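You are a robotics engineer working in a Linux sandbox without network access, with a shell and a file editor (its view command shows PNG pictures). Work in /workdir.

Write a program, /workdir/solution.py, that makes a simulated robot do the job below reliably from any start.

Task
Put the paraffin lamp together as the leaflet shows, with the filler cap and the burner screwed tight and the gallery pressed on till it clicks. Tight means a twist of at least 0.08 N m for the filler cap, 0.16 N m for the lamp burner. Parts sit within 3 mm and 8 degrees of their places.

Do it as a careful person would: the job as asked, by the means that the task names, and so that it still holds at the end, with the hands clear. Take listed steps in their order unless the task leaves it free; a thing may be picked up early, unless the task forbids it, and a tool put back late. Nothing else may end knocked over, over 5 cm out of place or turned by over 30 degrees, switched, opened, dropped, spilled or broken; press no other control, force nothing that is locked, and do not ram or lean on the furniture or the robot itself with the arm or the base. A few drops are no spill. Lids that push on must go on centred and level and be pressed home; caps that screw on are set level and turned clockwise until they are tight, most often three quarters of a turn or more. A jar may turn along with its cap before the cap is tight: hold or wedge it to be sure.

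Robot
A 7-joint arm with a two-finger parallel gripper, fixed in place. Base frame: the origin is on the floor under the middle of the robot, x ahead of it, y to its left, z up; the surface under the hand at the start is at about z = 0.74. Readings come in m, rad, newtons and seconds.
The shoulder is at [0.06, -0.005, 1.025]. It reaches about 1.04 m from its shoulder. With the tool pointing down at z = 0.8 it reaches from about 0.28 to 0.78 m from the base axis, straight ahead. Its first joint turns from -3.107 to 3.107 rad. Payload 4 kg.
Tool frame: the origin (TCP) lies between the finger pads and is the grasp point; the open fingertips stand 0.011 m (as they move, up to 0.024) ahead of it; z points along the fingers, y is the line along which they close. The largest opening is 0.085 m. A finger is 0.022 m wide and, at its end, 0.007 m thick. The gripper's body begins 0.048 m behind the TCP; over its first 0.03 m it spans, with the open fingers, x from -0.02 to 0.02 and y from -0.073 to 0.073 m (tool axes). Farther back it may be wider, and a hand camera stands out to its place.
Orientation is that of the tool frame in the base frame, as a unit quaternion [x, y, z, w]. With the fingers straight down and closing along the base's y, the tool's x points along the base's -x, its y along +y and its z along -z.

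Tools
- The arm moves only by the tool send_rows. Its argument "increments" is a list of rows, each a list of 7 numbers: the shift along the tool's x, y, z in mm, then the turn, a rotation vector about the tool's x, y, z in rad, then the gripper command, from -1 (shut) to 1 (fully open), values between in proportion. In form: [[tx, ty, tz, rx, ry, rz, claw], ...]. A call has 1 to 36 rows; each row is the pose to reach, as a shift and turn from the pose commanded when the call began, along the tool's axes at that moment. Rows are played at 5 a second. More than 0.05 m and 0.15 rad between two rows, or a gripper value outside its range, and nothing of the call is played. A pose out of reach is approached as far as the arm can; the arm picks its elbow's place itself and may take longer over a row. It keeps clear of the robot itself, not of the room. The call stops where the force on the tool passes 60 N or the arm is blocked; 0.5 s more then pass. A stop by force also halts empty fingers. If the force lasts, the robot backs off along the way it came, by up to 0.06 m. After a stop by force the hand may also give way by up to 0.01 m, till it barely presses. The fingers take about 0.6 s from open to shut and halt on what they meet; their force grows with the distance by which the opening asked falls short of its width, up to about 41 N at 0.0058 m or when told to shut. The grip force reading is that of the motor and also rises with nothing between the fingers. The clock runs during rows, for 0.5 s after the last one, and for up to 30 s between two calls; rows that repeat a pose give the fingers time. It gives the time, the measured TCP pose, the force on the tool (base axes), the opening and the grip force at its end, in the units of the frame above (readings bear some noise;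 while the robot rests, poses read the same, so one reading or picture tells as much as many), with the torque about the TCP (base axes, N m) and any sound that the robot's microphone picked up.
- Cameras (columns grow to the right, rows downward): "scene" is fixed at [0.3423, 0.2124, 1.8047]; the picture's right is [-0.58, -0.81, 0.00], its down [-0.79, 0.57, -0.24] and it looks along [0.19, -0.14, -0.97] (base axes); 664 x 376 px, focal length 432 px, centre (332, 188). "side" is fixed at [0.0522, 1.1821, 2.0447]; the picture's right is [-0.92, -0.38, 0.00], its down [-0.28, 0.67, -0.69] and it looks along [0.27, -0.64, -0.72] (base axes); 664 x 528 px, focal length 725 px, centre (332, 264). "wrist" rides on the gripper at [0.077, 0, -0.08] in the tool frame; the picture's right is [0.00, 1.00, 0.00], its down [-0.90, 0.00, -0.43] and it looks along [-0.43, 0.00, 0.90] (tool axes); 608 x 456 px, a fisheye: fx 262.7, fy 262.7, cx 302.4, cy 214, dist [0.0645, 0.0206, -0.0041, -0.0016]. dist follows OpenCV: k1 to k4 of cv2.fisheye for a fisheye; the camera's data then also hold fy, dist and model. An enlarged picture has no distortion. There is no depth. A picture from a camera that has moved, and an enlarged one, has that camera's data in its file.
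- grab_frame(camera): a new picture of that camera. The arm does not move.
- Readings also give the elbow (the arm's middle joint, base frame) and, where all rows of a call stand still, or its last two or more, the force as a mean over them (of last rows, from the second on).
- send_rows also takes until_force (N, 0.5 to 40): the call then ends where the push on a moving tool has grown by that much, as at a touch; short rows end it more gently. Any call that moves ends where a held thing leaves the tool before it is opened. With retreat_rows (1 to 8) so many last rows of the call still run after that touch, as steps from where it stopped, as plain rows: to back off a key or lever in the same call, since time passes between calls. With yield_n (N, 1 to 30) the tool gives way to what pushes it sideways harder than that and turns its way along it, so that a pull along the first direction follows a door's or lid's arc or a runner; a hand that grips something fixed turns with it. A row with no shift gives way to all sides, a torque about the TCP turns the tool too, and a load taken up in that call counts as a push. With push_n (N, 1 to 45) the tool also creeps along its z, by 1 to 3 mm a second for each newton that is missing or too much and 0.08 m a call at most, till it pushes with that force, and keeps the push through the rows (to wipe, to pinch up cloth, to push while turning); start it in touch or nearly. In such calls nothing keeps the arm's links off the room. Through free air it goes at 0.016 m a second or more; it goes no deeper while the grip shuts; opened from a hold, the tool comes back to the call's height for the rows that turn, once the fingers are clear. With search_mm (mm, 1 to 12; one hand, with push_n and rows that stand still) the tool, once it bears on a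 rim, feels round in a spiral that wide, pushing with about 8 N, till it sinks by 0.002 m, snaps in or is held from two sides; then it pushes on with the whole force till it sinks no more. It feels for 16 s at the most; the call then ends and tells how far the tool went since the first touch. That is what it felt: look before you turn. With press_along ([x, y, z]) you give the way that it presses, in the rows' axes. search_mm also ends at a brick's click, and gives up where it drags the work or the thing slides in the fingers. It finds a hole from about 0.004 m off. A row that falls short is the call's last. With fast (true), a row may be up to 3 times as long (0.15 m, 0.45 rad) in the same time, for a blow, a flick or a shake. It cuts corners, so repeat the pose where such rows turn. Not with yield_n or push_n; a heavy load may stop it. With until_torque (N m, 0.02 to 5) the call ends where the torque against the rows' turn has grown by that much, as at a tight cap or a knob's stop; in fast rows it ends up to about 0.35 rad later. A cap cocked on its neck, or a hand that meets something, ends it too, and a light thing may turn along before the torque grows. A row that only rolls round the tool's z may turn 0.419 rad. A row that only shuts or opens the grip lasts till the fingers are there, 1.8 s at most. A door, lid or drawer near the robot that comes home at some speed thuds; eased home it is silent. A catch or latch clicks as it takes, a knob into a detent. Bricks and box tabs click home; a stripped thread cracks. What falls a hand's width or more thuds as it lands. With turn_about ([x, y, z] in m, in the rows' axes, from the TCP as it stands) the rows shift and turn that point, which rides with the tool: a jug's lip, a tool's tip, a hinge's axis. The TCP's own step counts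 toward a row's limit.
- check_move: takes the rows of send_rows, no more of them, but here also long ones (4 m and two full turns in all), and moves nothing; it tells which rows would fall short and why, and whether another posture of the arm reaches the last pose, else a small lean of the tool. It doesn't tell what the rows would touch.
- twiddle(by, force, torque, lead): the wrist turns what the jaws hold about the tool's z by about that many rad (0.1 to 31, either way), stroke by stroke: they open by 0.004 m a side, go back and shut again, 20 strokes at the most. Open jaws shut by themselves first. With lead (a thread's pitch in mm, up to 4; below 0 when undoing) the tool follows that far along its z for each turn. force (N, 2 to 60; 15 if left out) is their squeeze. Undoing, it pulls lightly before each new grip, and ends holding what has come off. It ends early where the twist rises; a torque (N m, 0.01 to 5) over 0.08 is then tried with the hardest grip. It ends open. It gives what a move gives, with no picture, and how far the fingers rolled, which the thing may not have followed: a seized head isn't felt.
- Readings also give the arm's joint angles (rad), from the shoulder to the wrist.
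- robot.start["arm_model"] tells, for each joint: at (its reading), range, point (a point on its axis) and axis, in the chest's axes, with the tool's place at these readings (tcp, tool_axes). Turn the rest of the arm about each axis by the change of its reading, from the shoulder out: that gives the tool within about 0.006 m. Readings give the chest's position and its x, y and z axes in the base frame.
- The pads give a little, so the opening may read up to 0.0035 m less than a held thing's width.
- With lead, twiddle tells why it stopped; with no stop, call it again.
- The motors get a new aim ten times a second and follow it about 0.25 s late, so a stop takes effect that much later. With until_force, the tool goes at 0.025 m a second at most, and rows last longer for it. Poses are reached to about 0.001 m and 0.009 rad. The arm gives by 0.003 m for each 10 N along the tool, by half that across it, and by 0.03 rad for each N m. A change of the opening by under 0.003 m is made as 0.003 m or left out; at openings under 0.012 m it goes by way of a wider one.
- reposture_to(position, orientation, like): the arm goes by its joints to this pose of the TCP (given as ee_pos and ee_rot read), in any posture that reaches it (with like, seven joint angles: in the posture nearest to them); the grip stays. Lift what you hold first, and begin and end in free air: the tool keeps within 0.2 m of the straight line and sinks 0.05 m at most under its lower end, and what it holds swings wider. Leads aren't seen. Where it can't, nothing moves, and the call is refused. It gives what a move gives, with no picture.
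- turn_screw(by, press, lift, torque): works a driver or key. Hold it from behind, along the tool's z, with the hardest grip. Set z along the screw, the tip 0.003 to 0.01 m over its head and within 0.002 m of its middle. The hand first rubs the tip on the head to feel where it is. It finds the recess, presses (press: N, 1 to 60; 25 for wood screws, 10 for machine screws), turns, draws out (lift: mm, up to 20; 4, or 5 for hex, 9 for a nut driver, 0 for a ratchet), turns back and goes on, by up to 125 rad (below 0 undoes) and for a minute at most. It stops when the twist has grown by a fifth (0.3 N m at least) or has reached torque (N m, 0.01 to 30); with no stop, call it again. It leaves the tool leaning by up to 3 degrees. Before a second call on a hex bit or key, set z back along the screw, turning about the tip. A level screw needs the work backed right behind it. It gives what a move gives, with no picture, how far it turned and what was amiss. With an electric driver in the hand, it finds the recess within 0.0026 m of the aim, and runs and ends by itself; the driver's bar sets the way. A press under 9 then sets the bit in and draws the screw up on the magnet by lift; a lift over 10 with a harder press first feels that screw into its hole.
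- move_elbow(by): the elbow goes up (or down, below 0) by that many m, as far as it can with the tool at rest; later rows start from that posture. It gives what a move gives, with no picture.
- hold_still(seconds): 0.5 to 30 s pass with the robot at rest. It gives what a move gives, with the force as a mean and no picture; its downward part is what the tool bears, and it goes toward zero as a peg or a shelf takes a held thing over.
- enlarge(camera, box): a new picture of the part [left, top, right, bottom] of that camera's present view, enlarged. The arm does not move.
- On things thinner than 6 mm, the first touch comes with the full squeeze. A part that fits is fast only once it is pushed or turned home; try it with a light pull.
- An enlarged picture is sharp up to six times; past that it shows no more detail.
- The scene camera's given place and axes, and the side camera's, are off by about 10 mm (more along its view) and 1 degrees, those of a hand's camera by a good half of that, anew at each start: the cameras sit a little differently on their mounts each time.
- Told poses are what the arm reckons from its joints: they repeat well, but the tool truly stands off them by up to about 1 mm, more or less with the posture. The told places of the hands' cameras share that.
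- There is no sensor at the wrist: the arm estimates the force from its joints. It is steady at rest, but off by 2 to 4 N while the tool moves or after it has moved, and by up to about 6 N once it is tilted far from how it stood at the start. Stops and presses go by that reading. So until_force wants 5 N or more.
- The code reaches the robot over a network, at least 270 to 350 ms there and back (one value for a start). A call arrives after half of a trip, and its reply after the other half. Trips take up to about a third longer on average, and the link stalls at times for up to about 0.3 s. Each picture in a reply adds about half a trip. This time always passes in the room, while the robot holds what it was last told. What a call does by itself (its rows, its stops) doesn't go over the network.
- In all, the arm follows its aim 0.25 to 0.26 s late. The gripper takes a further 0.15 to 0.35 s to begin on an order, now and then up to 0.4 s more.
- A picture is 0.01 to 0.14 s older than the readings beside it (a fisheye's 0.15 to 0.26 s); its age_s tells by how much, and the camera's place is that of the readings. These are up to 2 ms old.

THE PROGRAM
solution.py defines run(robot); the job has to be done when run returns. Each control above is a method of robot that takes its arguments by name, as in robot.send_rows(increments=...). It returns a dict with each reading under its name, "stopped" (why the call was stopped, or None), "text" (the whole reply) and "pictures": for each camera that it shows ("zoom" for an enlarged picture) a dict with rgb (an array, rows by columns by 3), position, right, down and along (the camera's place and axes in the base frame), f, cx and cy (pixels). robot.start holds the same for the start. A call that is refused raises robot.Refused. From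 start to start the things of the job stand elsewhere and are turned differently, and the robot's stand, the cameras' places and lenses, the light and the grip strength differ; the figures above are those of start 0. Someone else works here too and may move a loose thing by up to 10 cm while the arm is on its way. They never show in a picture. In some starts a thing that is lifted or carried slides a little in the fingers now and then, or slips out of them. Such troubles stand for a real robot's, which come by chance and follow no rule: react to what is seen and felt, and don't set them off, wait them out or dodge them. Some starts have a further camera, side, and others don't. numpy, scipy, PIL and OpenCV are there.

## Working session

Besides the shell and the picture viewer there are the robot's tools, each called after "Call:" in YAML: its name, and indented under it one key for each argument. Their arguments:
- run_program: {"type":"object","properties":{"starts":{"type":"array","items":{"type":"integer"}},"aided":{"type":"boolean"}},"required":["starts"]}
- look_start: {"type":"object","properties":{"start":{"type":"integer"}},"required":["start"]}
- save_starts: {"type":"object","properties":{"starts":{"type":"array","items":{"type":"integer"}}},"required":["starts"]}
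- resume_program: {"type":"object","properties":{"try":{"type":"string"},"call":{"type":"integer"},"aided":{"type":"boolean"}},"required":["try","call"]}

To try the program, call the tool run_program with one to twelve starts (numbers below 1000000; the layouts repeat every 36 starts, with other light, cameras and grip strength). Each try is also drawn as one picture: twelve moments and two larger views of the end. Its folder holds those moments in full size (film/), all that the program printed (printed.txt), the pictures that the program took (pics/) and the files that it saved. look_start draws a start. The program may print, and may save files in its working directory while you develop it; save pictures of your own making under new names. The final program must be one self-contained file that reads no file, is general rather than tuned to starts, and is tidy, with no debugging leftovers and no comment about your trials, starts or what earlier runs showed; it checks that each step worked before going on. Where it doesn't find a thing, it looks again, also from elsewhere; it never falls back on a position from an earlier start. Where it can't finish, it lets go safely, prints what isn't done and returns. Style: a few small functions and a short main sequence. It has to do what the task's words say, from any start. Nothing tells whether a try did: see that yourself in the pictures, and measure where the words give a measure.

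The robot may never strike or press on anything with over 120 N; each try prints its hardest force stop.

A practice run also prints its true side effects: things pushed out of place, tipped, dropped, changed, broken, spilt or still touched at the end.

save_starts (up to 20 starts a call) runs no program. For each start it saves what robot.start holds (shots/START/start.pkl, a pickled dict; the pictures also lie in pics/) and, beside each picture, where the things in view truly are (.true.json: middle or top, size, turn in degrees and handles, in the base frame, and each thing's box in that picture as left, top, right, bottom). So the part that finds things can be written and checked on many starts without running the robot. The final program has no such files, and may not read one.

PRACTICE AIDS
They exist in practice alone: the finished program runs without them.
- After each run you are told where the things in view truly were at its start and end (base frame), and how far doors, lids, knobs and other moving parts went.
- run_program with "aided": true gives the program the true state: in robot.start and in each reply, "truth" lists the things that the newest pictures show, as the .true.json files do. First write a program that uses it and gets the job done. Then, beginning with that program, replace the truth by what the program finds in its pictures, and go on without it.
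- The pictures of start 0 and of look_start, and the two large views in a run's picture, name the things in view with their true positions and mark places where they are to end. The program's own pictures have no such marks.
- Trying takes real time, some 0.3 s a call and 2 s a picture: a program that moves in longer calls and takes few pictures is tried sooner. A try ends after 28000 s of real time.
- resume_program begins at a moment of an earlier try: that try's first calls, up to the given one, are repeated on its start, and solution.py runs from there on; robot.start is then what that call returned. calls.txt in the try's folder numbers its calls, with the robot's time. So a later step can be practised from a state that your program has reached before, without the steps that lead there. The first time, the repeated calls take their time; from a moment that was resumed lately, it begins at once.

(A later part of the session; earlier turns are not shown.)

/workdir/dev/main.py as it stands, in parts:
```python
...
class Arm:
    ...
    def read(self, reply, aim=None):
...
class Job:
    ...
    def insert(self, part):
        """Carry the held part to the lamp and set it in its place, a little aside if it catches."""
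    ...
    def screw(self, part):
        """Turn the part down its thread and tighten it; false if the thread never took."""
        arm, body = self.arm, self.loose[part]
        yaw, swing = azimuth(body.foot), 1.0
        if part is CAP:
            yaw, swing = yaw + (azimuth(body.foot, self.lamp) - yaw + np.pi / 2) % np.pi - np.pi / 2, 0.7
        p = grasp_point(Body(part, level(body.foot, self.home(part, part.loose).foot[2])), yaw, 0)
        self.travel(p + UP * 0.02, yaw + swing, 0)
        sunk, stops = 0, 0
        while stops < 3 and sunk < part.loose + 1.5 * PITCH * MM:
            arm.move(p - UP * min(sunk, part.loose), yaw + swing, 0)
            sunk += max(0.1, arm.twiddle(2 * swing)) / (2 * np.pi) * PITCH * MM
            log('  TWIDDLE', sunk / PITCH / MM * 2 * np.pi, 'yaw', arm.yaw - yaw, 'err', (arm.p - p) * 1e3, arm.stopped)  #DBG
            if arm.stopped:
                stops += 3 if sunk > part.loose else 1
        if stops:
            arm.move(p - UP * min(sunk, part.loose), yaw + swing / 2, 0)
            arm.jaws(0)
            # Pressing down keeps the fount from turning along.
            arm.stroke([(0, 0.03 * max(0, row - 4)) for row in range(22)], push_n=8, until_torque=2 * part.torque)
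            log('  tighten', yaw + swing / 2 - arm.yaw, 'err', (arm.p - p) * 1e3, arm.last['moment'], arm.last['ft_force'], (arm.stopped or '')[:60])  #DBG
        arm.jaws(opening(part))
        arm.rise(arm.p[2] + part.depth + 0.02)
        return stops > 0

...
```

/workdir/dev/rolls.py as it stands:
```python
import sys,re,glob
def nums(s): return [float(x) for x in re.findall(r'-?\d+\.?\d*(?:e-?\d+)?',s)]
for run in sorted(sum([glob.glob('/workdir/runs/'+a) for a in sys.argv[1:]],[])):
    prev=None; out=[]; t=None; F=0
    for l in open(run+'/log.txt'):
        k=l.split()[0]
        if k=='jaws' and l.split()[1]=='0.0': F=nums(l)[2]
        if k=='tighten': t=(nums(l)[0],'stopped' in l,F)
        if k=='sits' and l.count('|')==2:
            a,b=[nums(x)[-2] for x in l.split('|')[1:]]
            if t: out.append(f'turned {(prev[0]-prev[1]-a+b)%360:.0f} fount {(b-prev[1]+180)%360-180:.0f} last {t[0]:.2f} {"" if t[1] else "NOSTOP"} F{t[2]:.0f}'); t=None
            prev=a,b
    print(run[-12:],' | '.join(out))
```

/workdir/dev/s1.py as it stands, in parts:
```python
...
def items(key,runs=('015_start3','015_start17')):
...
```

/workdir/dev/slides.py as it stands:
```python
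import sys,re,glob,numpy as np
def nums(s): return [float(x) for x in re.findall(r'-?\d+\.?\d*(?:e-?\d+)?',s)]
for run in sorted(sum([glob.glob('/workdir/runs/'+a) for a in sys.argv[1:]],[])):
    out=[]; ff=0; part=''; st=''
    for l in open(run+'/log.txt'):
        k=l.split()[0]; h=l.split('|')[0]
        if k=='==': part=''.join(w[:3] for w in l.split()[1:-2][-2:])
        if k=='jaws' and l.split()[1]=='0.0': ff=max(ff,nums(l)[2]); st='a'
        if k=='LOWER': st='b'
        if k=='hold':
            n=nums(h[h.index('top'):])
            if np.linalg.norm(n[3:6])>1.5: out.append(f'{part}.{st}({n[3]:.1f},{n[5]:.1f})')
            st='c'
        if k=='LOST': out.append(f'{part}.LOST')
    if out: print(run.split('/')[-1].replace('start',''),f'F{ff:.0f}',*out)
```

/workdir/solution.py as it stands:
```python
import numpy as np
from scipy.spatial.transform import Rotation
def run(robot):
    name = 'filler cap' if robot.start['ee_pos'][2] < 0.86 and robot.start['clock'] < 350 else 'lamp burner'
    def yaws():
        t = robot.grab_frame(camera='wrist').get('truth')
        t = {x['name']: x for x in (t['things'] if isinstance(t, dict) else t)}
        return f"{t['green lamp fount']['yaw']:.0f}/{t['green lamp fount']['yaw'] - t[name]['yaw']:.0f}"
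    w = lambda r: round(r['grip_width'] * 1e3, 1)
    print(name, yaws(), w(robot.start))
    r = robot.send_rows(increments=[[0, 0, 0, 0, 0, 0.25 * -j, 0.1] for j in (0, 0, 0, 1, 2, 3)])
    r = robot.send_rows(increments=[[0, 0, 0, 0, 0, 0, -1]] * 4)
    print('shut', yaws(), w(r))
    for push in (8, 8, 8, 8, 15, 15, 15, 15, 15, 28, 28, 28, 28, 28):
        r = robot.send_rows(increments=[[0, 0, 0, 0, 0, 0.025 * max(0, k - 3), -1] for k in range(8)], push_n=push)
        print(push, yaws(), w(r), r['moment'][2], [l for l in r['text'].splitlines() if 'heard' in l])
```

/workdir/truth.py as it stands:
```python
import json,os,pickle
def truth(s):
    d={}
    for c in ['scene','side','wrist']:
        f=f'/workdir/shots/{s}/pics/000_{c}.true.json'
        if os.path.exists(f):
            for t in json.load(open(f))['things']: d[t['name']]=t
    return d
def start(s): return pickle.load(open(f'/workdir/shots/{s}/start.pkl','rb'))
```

```bash
cd /workdir && python3 - <<'EOF'
s=open('dev/main.py').read()
def rep(a,b,n=1):
    global s
    assert s.count(a)==n,(a,s.count(a))
    s=s.replace(a,b)
rep("for row in range(22)], push_n=8, until_torque=2 * part.torque)","for row in range(28)], push_n=12, until_torque=3 * part.torque)")
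open('dev/main.py','w').write(s)
EOF
cp dev/main.py solution.py; cp dev/main.py dev/main6.py; grep -n -A26 "def screw" solution.py | cut -c1-200
```

```text
707:    def screw(self, part):
708-        """Turn the part down its thread and tighten it; false if the thread never took."""
709-        arm, body = self.arm, self.loose[part]
710-        yaw, swing = azimuth(body.foot), 1.0
711-        if part is CAP:
712-            yaw, swing = yaw + (azimuth(body.foot, self.lamp) - yaw + np.pi / 2) % np.pi - np.pi / 2, 0.7
713-        p = grasp_point(Body(part, level(body.foot, self.home(part, part.loose).foot[2])), yaw, 0)
714-        self.travel(p + UP * 0.02, yaw + swing, 0)
715-        sunk, stops = 0, 0
716-        while stops < 3 and sunk < part.loose + 1.5 * PITCH * MM:
717-            arm.move(p - UP * min(sunk, part.loose), yaw + swing, 0)
718-            sunk += max(0.1, arm.twiddle(2 * swing)) / (2 * np.pi) * PITCH * MM
719-            log('  TWIDDLE', sunk / PITCH / MM * 2 * np.pi, 'yaw', arm.yaw - yaw, 'err', (arm.p - p) * 1e3, arm.stopped)  #DBG
720-            if arm.stopped:
721-                stops += 3 if sunk > part.loose else 1
722-        if stops:
723-            arm.move(p - UP * min(sunk, part.loose), yaw + swing / 2, 0)
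724-            arm.jaws(0)
725-            # Pressing down keeps the fount from turning along.
726-            arm.stroke([(0, 0.03 * max(0, row - 4)) for row in range(28)], push_n=12, until_torque=3 * part.torque)
727-            log('  tighten', yaw + swing / 2 - arm.yaw, 'err', (arm.p - p) * 1e3, arm.last['moment'], arm.last['ft_force'], (arm.stopped or '')[:60])  #DBG
728-        arm.jaws(opening(part))
729-        arm.rise(arm.p[2] + part.depth + 0.02)
730-        return stops > 0
731-
732-    def press(self, part):
733-        """Push the part's rim with both fingertips till it clicks; the arm's give sets the force."""
```

Call:
run_program:
  starts: [144,205,200,202,219,223,226,231]
  aided: true

```text
start 144: the program ran to its end; ended at 1142 s after 586 calls; force stops 0; side effects: none; picture: runs/038_start144/film.png
truly, at the start (base frame, m): green lamp fount middle [0.634, 0.116, 0.804], turned 79.0 degrees; wick sleeve middle [0.528, 0.292, 0.771], turned -92.0 degrees; flame spreader middle [0.608, 0.284, 0.765], turned -92.0 degrees; shade ring middle [0.542, -0.107, 0.749], turned -90.0 degrees; glass chimney middle [0.534, -0.318, 0.805], turned 160.0 degrees; white lamp shade middle [0.658, -0.201, 0.787], turned -90.0 degrees; smoke cap middle [0.688, 0.286, 0.759], turned -92.0 degrees; filler cap middle [0.407, 0.448, 0.747], turned -57.0 degrees; lamp burner middle [0.613, 0.404, 0.769], turned -92.0 degrees; chimney gallery middle [0.693, 0.401, 0.754], turned -2.0 degrees; red lamp tray middle [0.6, -0.155, 0.745], turned -90.0 degrees
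truly, at the end (base frame, m): green lamp fount middle [0.634, 0.116, 0.804], turned 78.0 degrees; wick sleeve middle [0.634, 0.116, 0.843], turned -113.0 degrees; flame spreader middle [0.634, 0.117, 0.869], turned -109.0 degrees; shade ring middle [0.634, 0.117, 0.85], turned -48.0 degrees; glass chimney middle [0.634, 0.117, 0.927], turned -155.0 degrees; white lamp shade middle [0.634, 0.117, 0.891], turned -69.0 degrees; smoke cap middle [0.633, 0.117, 0.998], turned -106.0 degrees; filler cap middle [0.674, 0.142, 0.825], turned -96.0 degrees; lamp burner middle [0.634, 0.111, 0.842], turned 86.0 degrees; chimney gallery middle [0.634, 0.116, 0.867], turned -23.0 degrees; lamp leaflet middle [0.865, 0.128, 0.873], turned -93.0 degrees; blue lamp tray middle [0.611, 0.344, 0.752], turned -92.0 degrees; red lamp tray middle [0.6, -0.155, 0.745], turned -90.0 degrees
The lamp is assembled.

start 205: the program ran to its end; ended at 841 s after 421 calls; force stops 0; side effects: none; picture: runs/038_start205/film.png
truly, at the start (base frame, m): green lamp fount middle [0.69, 0.01, 0.804], turned 90.0 degrees; wick sleeve middle [0.73, -0.18, 0.771], turned 90.0 degrees; flame spreader middle [0.65, -0.175, 0.765], turned 90.0 degrees; shade ring middle [0.708, 0.207, 0.749], turned 90.0 degrees; glass chimney middle [0.809, 0.286, 0.805], turned 179.0 degrees; white lamp shade middle [0.592, 0.301, 0.787], turned 90.0 degrees; smoke cap middle [0.57, -0.18, 0.759], turned 90.0 degrees; filler cap middle [0.759, -0.322, 0.751], turned 79.0 degrees; lamp burner middle [0.65, -0.296, 0.769], turned 90.0 degrees; chimney gallery middle [0.57, -0.295, 0.754], turned 180.0 degrees; lamp leaflet middle [0.391, -0.066, 0.873], turned 92.0 degrees; red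 lamp tray middle [0.65, 0.255, 0.745], turned 90.0 degrees
truly, at the end (base frame, m): green lamp fount middle [0.688, 0.012, 0.804], turned 85.0 degrees; wick sleeve middle [0.688, 0.012, 0.843], turned 114.0 degrees; flame spreader middle [0.688, 0.012, 0.869], turned 107.0 degrees; shade ring middle [0.688, 0.012, 0.85], turned 124.0 degrees; glass chimney middle [0.688, 0.012, 0.927], turned 159.0 degrees; white lamp shade middle [0.688, 0.011, 0.891], turned 61.0 degrees; smoke cap middle [0.688, 0.011, 0.998], turned 111.0 degrees; filler cap middle [0.725, 0.043, 0.824], turned 126.0 degrees; lamp burner middle [0.686, 0.017, 0.842], turned -67.0 degrees; chimney gallery middle [0.688, 0.012, 0.867], turned -149.0 degrees; lamp leaflet middle [0.391, -0.066, 0.873], turned 92.0 degrees; blue lamp tray middle [0.65, -0.235, 0.752], turned 90.0 degrees; red lamp tray middle [0.65, 0.255, 0.745], turned 90.0 degrees
truly, parts that move: barrel pump handle turns from 0 (shut) to 40 (open) degrees: -0 at the start, -0 to -0 on the way, -0 at the end
The lamp is assembled.

start 200: the program ran to its end; ended at 874 s after 409 calls; force stops 0; side effects: none; picture: runs/038_start200/film.png
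truly, at the start (base frame, m): green lamp fount middle [0.61, -0.06, 0.804], turned -90.0 degrees; wick sleeve middle [0.58, 0.136, 0.771], turned -90.0 degrees; flame spreader middle [0.66, 0.131, 0.765], turned -90.0 degrees; shade ring middle [0.592, -0.257, 0.749], turned -90.0 degrees; glass chimney middle [0.472, -0.448, 0.805], turned 91.0 degrees; white lamp shade middle [0.708, -0.351, 0.787], turned -90.0 degrees; smoke cap middle [0.74, 0.135, 0.759], turned -90.0 degrees; filler cap middle [0.5, 0.259, 0.747], turned -161.0 degrees; lamp burner middle [0.661, 0.251, 0.769], turned -90.0 degrees; chimney gallery middle [0.741, 0.25, 0.754], turned 0.0 degrees; blue lamp tray middle [0.661, 0.191, 0.752], turned -90.0 degrees
truly, at the end (base frame, m): green lamp fount middle [0.61, -0.06, 0.804], turned -90.0 degrees; wick sleeve middle [0.61, -0.06, 0.843], turned -118.0 degrees; flame spreader middle [0.61, -0.06, 0.869], turned -109.0 degrees; shade ring middle [0.609, -0.06, 0.85], turned -63.0 degrees; glass chimney middle [0.609, -0.06, 0.927], turned 133.0 degrees; white lamp shade middle [0.61, -0.06, 0.891], turned -68.0 degrees; smoke cap middle [0.609, -0.06, 0.998], turned -108.0 degrees; filler cap middle [0.575, -0.094, 0.824], turned 169.0 degrees; lamp burner middle [0.607, -0.065, 0.842], turned 62.0 degrees; chimney gallery middle [0.61, -0.06, 0.867], turned -27.0 degrees
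The lamp is assembled.

start 202: the program ran to its end; ended at 978 s after 480 calls; force stops 0; side effects: none; picture: runs/038_start202/film.png
truly, at the start (base frame, m): green lamp fount middle [0.626, -0.002, 0.804], turned 109.0 degrees; wick sleeve middle [0.712, -0.197, 0.771], turned 92.0 degrees; flame spreader middle [0.632, -0.195, 0.765], turned 92.0 degrees; shade ring middle [0.702, 0.206, 0.749], turned 86.0 degrees; glass chimney middle [0.722, 0.321, 0.809], turned 86.0 degrees; white lamp shade middle [0.593, 0.308, 0.787], turned 86.0 degrees; smoke cap middle [0.552, -0.203, 0.759], turned 92.0 degrees; filler cap middle [0.858, -0.241, 0.747], turned 2.0 degrees; lamp burner middle [0.637, -0.315, 0.769], turned 92.0 degrees; chimney gallery middle [0.557, -0.318, 0.754], turned -178.0 degrees; lamp leaflet middle [0.384, -0.052, 0.873], turned 93.0 degrees
truly, at the end (base frame, m): green lamp fount middle [0.626, -0.001, 0.804], turned 107.0 degrees; wick sleeve middle [0.627, -0.001, 0.843], turned 111.0 degrees; flame spreader middle [0.627, -0.001, 0.869], turned 111.0 degrees; shade ring middle [0.627, -0.002, 0.85], turned 60.0 degrees; glass chimney middle [0.627, -0.002, 0.927], turned 67.0 degrees; white lamp shade middle [0.628, -0.002, 0.891], turned 55.0 degrees; smoke cap middle [0.627, -0.002, 0.998], turned 115.0 degrees; filler cap middle [0.649, 0.041, 0.824], turned 67.0 degrees; lamp burner middle [0.624, 0.003, 0.842], turned -60.0 degrees; chimney gallery middle [0.626, -0.001, 0.867], turned -145.0 degrees; lamp leaflet middle [0.384, -0.052, 0.873], turned 93.0 degrees; blue lamp tray middle [0.634, -0.255, 0.752], turned 92.0 degrees
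truly, parts that move: barrel pump handle turns from 0 (shut) to 40 (open) degrees: -0 at the start, -0 to -0 on the way, -0 at the end
The lamp is assembled.

start 219: the program ran to its end; ended at 959 s after 465 calls; force stops 0; side effects: none; picture: runs/038_start219/film.png
truly, at the start (base frame, m): green lamp fount middle [0.63, 0.129, 0.804], turned -89.0 degrees; wick sleeve middle [0.73, -0.08, 0.771], turned 90.0 degrees; flame spreader middle [0.65, -0.075, 0.765], turned 90.0 degrees; shade ring middle [0.708, 0.307, 0.749], turned 90.0 degrees; glass chimney middle [0.704, 0.437, 0.809], turned -45.0 degrees; white lamp shade middle [0.592, 0.401, 0.787], turned 90.0 degrees; smoke cap middle [0.57, -0.08, 0.759], turned 90.0 degrees; filler cap middle [0.767, -0.297, 0.747], turned -20.0 degrees; lamp burner middle [0.65, -0.195, 0.769], turned 90.0 degrees; chimney gallery middle [0.57, -0.195, 0.754], turned -180.0 degrees; lamp leaflet middle [0.392, 0.099, 0.873], turned 95.0 degrees
truly, at the end (base frame, m): green lamp fount middle [0.63, 0.129, 0.804], turned -91.0 degrees; wick sleeve middle [0.631, 0.128, 0.843], turned 110.0 degrees; flame spreader middle [0.631, 0.129, 0.869], turned 111.0 degrees; shade ring middle [0.63, 0.128, 0.85], turned 73.0 degrees; glass chimney middle [0.631, 0.128, 0.927], turned -67.0 degrees; white lamp shade middle [0.63, 0.129, 0.891], turned 66.0 degrees; smoke cap middle [0.63, 0.128, 0.998], turned 163.0 degrees; filler cap middle [0.596, 0.095, 0.824], turned 12.0 degrees; lamp burner middle [0.627, 0.133, 0.842], turned -60.0 degrees; chimney gallery middle [0.63, 0.129, 0.867], turned -147.0 degrees; lamp leaflet middle [0.392, 0.099, 0.873], turned 95.0 degrees; blue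 lamp tray middle [0.65, -0.135, 0.752], turned 90.0 degrees; red lamp tray middle [0.65, 0.355, 0.745], turned 90.0 degrees
truly, parts that move: barrel pump handle turns from 0 (shut) to 40 (open) degrees: -0 at the start, -0 to -0 on the way, -0 at the end
The lamp is assembled.

start 223: the program ran to its end; ended at 879 s after 412 calls; force stops 0; side effects: none; picture: runs/038_start223/film.png
truly, at the start (base frame, m): green lamp fount middle [0.608, 0.051, 0.804], turned -109.0 degrees; wick sleeve middle [0.711, -0.135, 0.771], turned 92.0 degrees; flame spreader middle [0.631, -0.132, 0.765], turned 92.0 degrees; shade ring middle [0.703, 0.26, 0.749], turned 75.0 degrees; glass chimney middle [0.796, 0.47, 0.805], turned 58.0 degrees; white lamp shade middle [0.614, 0.38, 0.787], turned 75.0 degrees; smoke cap middle [0.552, -0.139, 0.759], turned 92.0 degrees; filler cap middle [0.846, -0.308, 0.747], turned -87.0 degrees; lamp burner middle [0.635, -0.252, 0.769], turned 92.0 degrees; chimney gallery middle [0.555, -0.254, 0.754], turned -178.0 degrees; lamp leaflet middle [0.372, 0.048, 0.873], turned 92.0 degrees; blue lamp tray middle [0.633, -0.192, 0.752], turned 92.0 degrees
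truly, at the end (base frame, m): green lamp fount middle [0.608, 0.051, 0.804], turned -110.0 degrees; wick sleeve middle [0.608, 0.052, 0.843], turned 120.0 degrees; flame spreader middle [0.608, 0.051, 0.869], turned 110.0 degrees; shade ring middle [0.608, 0.051, 0.85], turned 66.0 degrees; glass chimney middle [0.608, 0.052, 0.927], turned 30.0 degrees; white lamp shade middle [0.608, 0.052, 0.891], turned 47.0 degrees; smoke cap middle [0.607, 0.051, 0.998], turned 113.0 degrees; filler cap middle [0.564, 0.031, 0.824], turned -62.0 degrees; lamp burner middle [0.605, 0.056, 0.842], turned -59.0 degrees; chimney gallery middle [0.608, 0.051, 0.867], turned -146.0 degrees; lamp leaflet middle [0.372, 0.048, 0.873], turned 92.0 degrees; blue lamp tray middle [0.633, -0.192, 0.752], turned 92.0 degrees
The lamp is assembled.

start 226: the program ran to its end; ended at 963 s after 468 calls; force stops 0; side effects: none; picture: runs/038_start226/film.png
truly, at the start (base frame, m): green lamp fount middle [0.603, 0.087, 0.804], turned -173.0 degrees; wick sleeve middle [0.73, -0.08, 0.771], turned 90.0 degrees; flame spreader middle [0.65, -0.075, 0.765], turned 90.0 degrees; shade ring middle [0.699, 0.338, 0.749], turned 80.0 degrees; glass chimney middle [0.732, 0.45, 0.809], turned 80.0 degrees; white lamp shade middle [0.602, 0.451, 0.787], turned 80.0 degrees; smoke cap middle [0.57, -0.08, 0.759], turned 90.0 degrees; filler cap middle [0.755, -0.294, 0.747], turned -31.0 degrees; lamp burner middle [0.65, -0.195, 0.769], turned 90.0 degrees; chimney gallery middle [0.57, -0.195, 0.754], turned -180.0 degrees; blue lamp tray middle [0.65, -0.135, 0.752], turned 90.0 degrees; lamp leaflet middle [0.375, 0.094, 0.873], turned 92.0 degrees
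truly, at the end (base frame, m): green lamp fount middle [0.603, 0.086, 0.804], turned -177.0 degrees; wick sleeve middle [0.603, 0.086, 0.843], turned 106.0 degrees; flame spreader middle [0.603, 0.086, 0.869], turned 106.0 degrees; shade ring middle [0.603, 0.086, 0.85], turned 69.0 degrees; glass chimney middle [0.604, 0.087, 0.927], turned 55.0 degrees; white lamp shade middle [0.604, 0.087, 0.891], turned 51.0 degrees; smoke cap middle [0.603, 0.087, 0.998], turned 108.0 degrees; filler cap middle [0.567, 0.118, 0.825], turned -9.0 degrees; lamp burner middle [0.601, 0.091, 0.842], turned -67.0 degrees; chimney gallery middle [0.603, 0.086, 0.867], turned -156.0 degrees; lamp leaflet middle [0.375, 0.094, 0.873], turned 92.0 degrees; blue lamp tray middle [0.65, -0.135, 0.752], turned 90.0 degrees
truly, parts that move: barrel pump handle turns from 0 (shut) to 40 (open) degrees: -0 at the start, -0 to -0 on the way, -0 at the end
The lamp is assembled.

start 231: the program ran to its end; ended at 869 s after 410 calls; force stops 0; side effects: none; picture: runs/038_start231/film.png
truly, at the start (base frame, m): green lamp fount middle [0.616, -0.037, 0.804], turned -44.0 degrees; wick sleeve middle [0.73, -0.23, 0.771], turned 90.0 degrees; flame spreader middle [0.65, -0.225, 0.765], turned 90.0 degrees; shade ring middle [0.708, 0.157, 0.749], turned 90.0 degrees; glass chimney middle [0.834, 0.351, 0.805], turned 50.0 degrees; white lamp shade middle [0.592, 0.251, 0.787], turned 90.0 degrees; smoke cap middle [0.57, -0.23, 0.759], turned 90.0 degrees; filler cap middle [0.854, -0.381, 0.747], turned -72.0 degrees; lamp burner middle [0.65, -0.346, 0.769], turned 90.0 degrees; chimney gallery middle [0.57, -0.345, 0.754], turned 180.0 degrees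; lamp leaflet middle [0.383, -0.041, 0.873], turned 91.0 degrees; blue lamp tray middle [0.65, -0.285, 0.752], turned 90.0 degrees
truly, at the end (base frame, m): green lamp fount middle [0.616, -0.038, 0.804], turned -43.0 degrees; wick sleeve middle [0.616, -0.038, 0.843], turned 108.0 degrees; flame spreader middle [0.616, -0.038, 0.869], turned 107.0 degrees; shade ring middle [0.616, -0.038, 0.851], turned 56.0 degrees; glass chimney middle [0.616, -0.038, 0.927], turned 22.0 degrees; white lamp shade middle [0.617, -0.038, 0.891], turned 61.0 degrees; smoke cap middle [0.615, -0.038, 0.998], turned 111.0 degrees; filler cap middle [0.617, -0.086, 0.824], turned 3.0 degrees; lamp burner middle [0.613, -0.033, 0.842], turned -56.0 degrees; chimney gallery middle [0.616, -0.038, 0.867], turned -149.0 degrees; lamp leaflet middle [0.383, -0.041, 0.873], turned 91.0 degrees; red lamp tray middle [0.65, 0.205, 0.745], turned 90.0 degrees
truly, parts that move: barrel pump handle turns from 0 (shut) to 40 (open) degrees: -0 at the start, -0 to -0 on the way, -0 at the end
The lamp is assembled.
```

```bash
cd /workdir && python3 dev/rolls.py '038*'; N=14 python3 dev/sumlog.py '038*'; python3 dev/slides.py '038*'
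```

```text
038_start144 turned 359 fount 0 last 0.50  F30 | turned 180 fount -1 last 0.49  F31
038_start200 turned 358 fount -1 last 0.15  F26 | turned 181 fount 1 last 0.65  F26
038_start202 turned 1 fount -1 last 0.08  F44 | turned 179 fount -1 last 0.27  F44
038_start205 turned 359 fount -4 last 0.09  F40 | turned 180 fount -1 last 0.41  F40
038_start219 turned 0 fount -1 last 0.46  F28 | turned 179 fount -1 last 0.68 NOSTOP F29
038_start223 turned 0 fount 0 last 0.02  F32 | turned 180 fount 0 last 0.36  F32
038_start226 turned 358 fount -2 last 0.18  F40 | turned 180 fount -1 last 0.06  F39
038_start231 turned 0 fount 0 last 0.05  F31 | turned 173 fount 1 last 0.09  F31
038_start144 END 1142.1 85.15 The lamp is assembled. hover=0.02(burne) last=0.63(chimn) slides cap:2
  [ burner] move [611.89 397.73 955.78] [0.63 0.1 ] w 0.0 stopped in row 3: the held thing left the tool; the commanded p
  [ burner] LOST 0.0
  [ burner] hover [619.48 398.85 743.8 ] 0.02
  [ burner] NOGRASP [-4.12 -0.91 30.86] 43.9
  [p shade] HEARD ['heard: thud']
  [p shade] move [ 648.94 -198.78 1100.47] [-0.32 0.8 ] w 0.0 stopped in row 5: the held thing left the tool; the command
  [p shade] LOST 0.0
038_start200 END 873.8 49.08 The lamp is assembled. last=0.62(chimn) hover=0.64(chimn) slides sleev:8 ring:2
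  [ sleeve] hold top [0.48 0.2 7.99] d [-0.02 0.04 7.87] tilt [ 0.61 -0.22 0. ] 0.96 w 20.7 | true [0.558, -0.055, 0.901] foot 0.873 yaw -119.0 tilt 1
038_start202 END 977.4 63.52 The lamp is assembled. hold=0.59(chimn) last=0.63(chimn) slides chimn:2
  [de ring] move [699.14 205.36 802.41] [0.46 0. ] w 32.7 stopped in row 1: the held thing left the tool; the commanded p
  [de ring] LOST 32.7
  [p shade] BLOCKED
038_start205 END 840.6 48.45 The lamp is assembled. last=0.72(cap) hover=0.73(cap) slides
  [ sleeve] lamp [-2.06 1.63 0. ] 0.86 | true [0.688, 0.012, 0.804] foot 0.74 yaw 86.0 tilt 0
  [ sleeve] BLOCKED
038_start219 END 958.7 48.48 The lamp is assembled. hover=0.07(cap) last=0.64(chimn) slides
  [ burner] move [632.3 128.7 904.3] [0.05 0.01] err [-2.5 -0.4 -8.6] q [ 0.23 0.77 0.01 1.2 -0.01 1.17 -0.18] w 44.1 
  [oke cap] hover [567.17 -76.78 742.84] 0.07
  [oke cap] NOGRASP [ 1.33 -2.72 37.11] 57.3
038_start223 END 878.6 46.29 The lamp is assembled. hold=0.65(chimn) over=0.72(chimn) slides chimn:2 chimn:3
038_start226 END 962.4 58.74 The lamp is assembled. last=0.54(cap) hover=0.6(cap) slides cap:2 cap:3 burne:7
  [gallery] move [ 570.19 -195.31 804.95] [-0.36 0. ] w 35.1 stopped in row 1: the held thing left the tool; the commande
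  [gallery] LOST 35.1
038_start231 END 869.3 47.21 The lamp is assembled. hover=0.73(chimn) hold=0.75(chimn) slides
038_144 F31 lambur.LOST lamsha.LOST smocap.a(0.8,-1.1)
038_200 F27 wicsle.a(-0.0,7.9) sharin.b(-0.0,1.6)
038_202 F45 sharin.LOST glachi.a(-0.7,-1.0)
038_223 F32 glachi.a(1.5,-1.9) glachi.b(-1.5,2.2)
038_226 F40 filcap.a(0.8,-1.4) filcap.b(-1.9,2.5) lambur.a(-0.0,6.7) chigal.LOST
```

```bash
cd /workdir && cat > dev/offs.py <<'EOF'
import sys,re,glob,numpy as np
def nums(s): return [float(x) for x in re.findall(r'-?\d+\.?\d*(?:e-?\d+)?',s)]
S={}; moves=[]
for run in sorted(sum([glob.glob('/workdir/runs/'+a) for a in sys.argv[1:]],[])):
    part=''; top=np.zeros(2); last={}; over={}
    for l in open(run+'/log.txt'):
        k=l.split()[0]; h=l.split('|')[0]
        if k=='==': part=' '.join(l.split()[1:-2]); top=np.zeros(2)
        if k=='chimney': top=np.array(nums(h)[:2]); S.setdefault('glass top',[]).append(np.hypot(*top))
        if k=='sits': n=nums(h); last[part]=np.hypot(*((np.array(n[:2])+n[3:5])/2+top)); S.setdefault('tilt',[]).append(n[6])
        if k=='over' and '|' in l:
            p=np.array(nums(l.split('|')[1])[:2])
            if part in over and np.hypot(*(p-over[part]))>.008: moves.append((part[-7:],np.round((p-over[part])*1e3).astype(int).tolist()))
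            over[part]=p
    for p,v in last.items(): S.setdefault(p,[]).append(v)
for k,v in S.items(): print(f'{k:17s}',len(v),np.round(np.sort(v)[[len(v)//2,-3,-2,-1]],1))
print(moves)
EOF
python3 dev/offs.py '02[569]*' '030*' '038*'; python3 - <<'EOF'
import sys; sys.path.insert(0,'/workdir')
from truth import *
import numpy as np
print(truth(3)['lamp leaflet'])
print({(tuple(np.round(start(s)['ee_pos'],1)),) for s in range(40)}.__len__(), [np.round(start(s)['ee_pos'],3).tolist() for s in (0,36,1,37)])
EOF
```

```text
tilt              483 [0.4 1.7 2.8 5. ]
glass top         40 [0.8 1.7 1.7 3.4]
filler cap        40 [0.8 1.5 1.6 1.6]
wick sleeve       40 [0.6 0.9 1.  1.1]
lamp burner       40 [0.5 1.2 1.2 1.4]
flame spreader    40 [0.4 1.3 1.5 1.5]
shade ring        40 [0.5 0.9 1.  1. ]
chimney gallery   40 [0.5 0.9 0.9 1.2]
glass chimney     40 [0.5 1.  1.  1.1]
white lamp shade  40 [0.7 1.1 1.2 1.3]
smoke cap         40 [0.9 2.7 2.9 6.2]
[('chimney', [-4, -7]), ('de ring', [12, -28]), ('de ring', [-15, 26]), ('de ring', [-30, 5]), (' burner', [-56, -36]), ('p shade', [7, 23]), ('oke cap', [31, -55])]
{'name': 'lamp leaflet', 'centre': [0.392, 0.099, 0.873], 'size': [0.42, 0.193, 0.265], 'yaw': 95.0, 'tilt': 0, 'foot_top_z': [0.74, 1.005], 'box': [-21, 105, 308, 228]}
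21 [[0.453, -0.228, 1.066], [0.344, 0.377, 1.028], [0.39, 0.16, 1.031], [0.528, 0.061, 1.033]]
```

```bash
cd /workdir && for f in runs/{02[569],030,038}*/log.txt; do awk -v f=$f '/== smoke/{on=1} on&&/chimney top|sits|LOWER|  lamp/{a=a "\n" $0} END{print f a}' $f | sed -E 's/ +/ /g; s/foot [0-9.]+ yaw -?[0-9.]+//g' > /tmp/x.txt; python3 - <<'EOF'
import re,numpy as np
t=open('/tmp/x.txt').read()
n=lambda s:[float(x) for x in re.findall(r'-?\d+\.?\d*',s)]
L=t.splitlines(); c=[l for l in L if 'chimney top' in l]; s=[l for l in L if 'sits' in l]
if c and s:
    a=np.array(n(c[-1])[:2]); b=n(s[-1]); e=np.hypot(*(a+(np.array(b[:2])+b[3:5])/2))
    p=s[-1].split('|'); tt=np.hypot(*(np.array(n(p[1])[:2])-n(p[2])[:2]))*1e3 if len(p)==3 else 0
    if e>2 or tt>1.9: print(t)
EOF
done
```

```text
runs/025_start1/log.txt
 lamp [0.12 0.82 0. ] 0.9 | true [0.619, -0.122, 0.804]  tilt 0
 chimney top [ 0.32 -0.93 0. ] 0.86 | true [0.62, -0.122, 0.927]  tilt 0
 LOWER [ 0.17 -0.27 0.23] True
 sits [ 0.49 -1.15 0.08] top [ 0.4 -1.22 0.08] tilt 0.22 0.99 | true [0.619, -0.121, 0.998]  tilt 0 | true [0.619, -0.122, 0.804]  tilt 0

runs/026_start81/log.txt
 lamp [-0.02 0.36 0. ] 0.78 | true [0.61, -0.06, 0.804]  tilt 0
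 chimney top [-1.67 0.35 -0. ] 0.87 | true [0.609, -0.06, 0.927]  tilt 0
 LOWER [ 1.28 0.2 -0.04] False
 sits [-0.61 0.9 -0.17] top [-0.89 0.95 -0.17] tilt 0.54 0.99 | true [0.61, -0.059, 0.998]  tilt 0 | true [0.61, -0.06, 0.804]  tilt 0

runs/026_start84/log.txt
 lamp [-0.05 -0.6 0. ] 0.89 | true [0.689, -0.039, 0.804]  tilt 0
 chimney top [2.12 2.7 0. ] 0.57 | true [0.689, -0.038, 0.927]  tilt 0
 LOWER [-0.18 -0.52 -0.11] False
 sits [1.78 2.17 0.01] top [1.61 2.26 0.01] tilt 0.37 0.98 | true [0.69, -0.038, 0.998]  tilt 0 | true [0.689, -0.039, 0.804]  tilt 0
 sits [ 1.58 2.29 -0.11] top [ 1.48 2.25 -0.11] tilt 0.2 0.97 | true [0.69, -0.038, 0.998]  tilt 0 | true [0.689, -0.039, 0.804]  tilt 0

runs/026_start88/log.txt
 lamp [0.03 0.11 0. ] 0.87 | true [0.697, -0.065, 0.804]  tilt 0
 chimney top [-0.28 -1.02 -0. ] 0.8 | true [0.697, -0.065, 0.927]  tilt 0
 LOWER [0.14 0.07 0.41] False
 sits [-0.23 -0.83 -0.03] top [-0.23 -1. -0.03] tilt 0.31 0.99 | true [0.697, -0.065, 0.998]  tilt 0 | true [0.697, -0.065, 0.804]  tilt 0

runs/026_start90/log.txt
 lamp [0.61 0.44 0. ] 0.84 | true [0.668, -0.074, 0.804]  tilt 0
 chimney top [-1.42 -0.87 0. ] 0.89 | true [0.667, -0.074, 0.927]  tilt 0
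 LOWER [0.84 0.15 0.24] False
 sits [-0.8 -0.8 0.51] top [-1.03 -0.79 0.51] tilt 0.44 0.99 | true [0.667, -0.074, 0.998]  tilt 0 | true [0.668, -0.074, 0.804]  tilt 0

runs/026_start93/log.txt
 lamp [0.27 0.11 0. ] 0.81 | true [0.61, -0.061, 0.804]  tilt 0
 chimney top [-0.86 -1.23 0. ] 0.85 | true [0.61, -0.061, 0.927]  tilt 0
 LOWER [0.67 0.29 0.3 ] False
 sits [-0.35 -0.77 0.06] top [-0.55 -0.96 0.06] tilt 0.52 0.99 | true [0.61, -0.061, 0.998]  tilt 0 | true [0.61, -0.061, 0.804]  tilt 0

runs/030_start201/log.txt
 lamp [-0.05 -0.91 0. ] 0.88 | true [0.61, -0.061, 0.804]  tilt 0
 chimney top [-0.41 -0.68 0. ] 0.86 | true [0.609, -0.061, 0.927]  tilt 0
 LOWER [0.1 0.19 0.12] False
 sits [-0.24 0.11 -0.04] top [-0.28 0.01 -0.04] tilt 0.2 0.98 | true [0.608, -0.061, 0.998]  tilt 0 | true [0.61, -0.061, 0.804]  tilt 0
```

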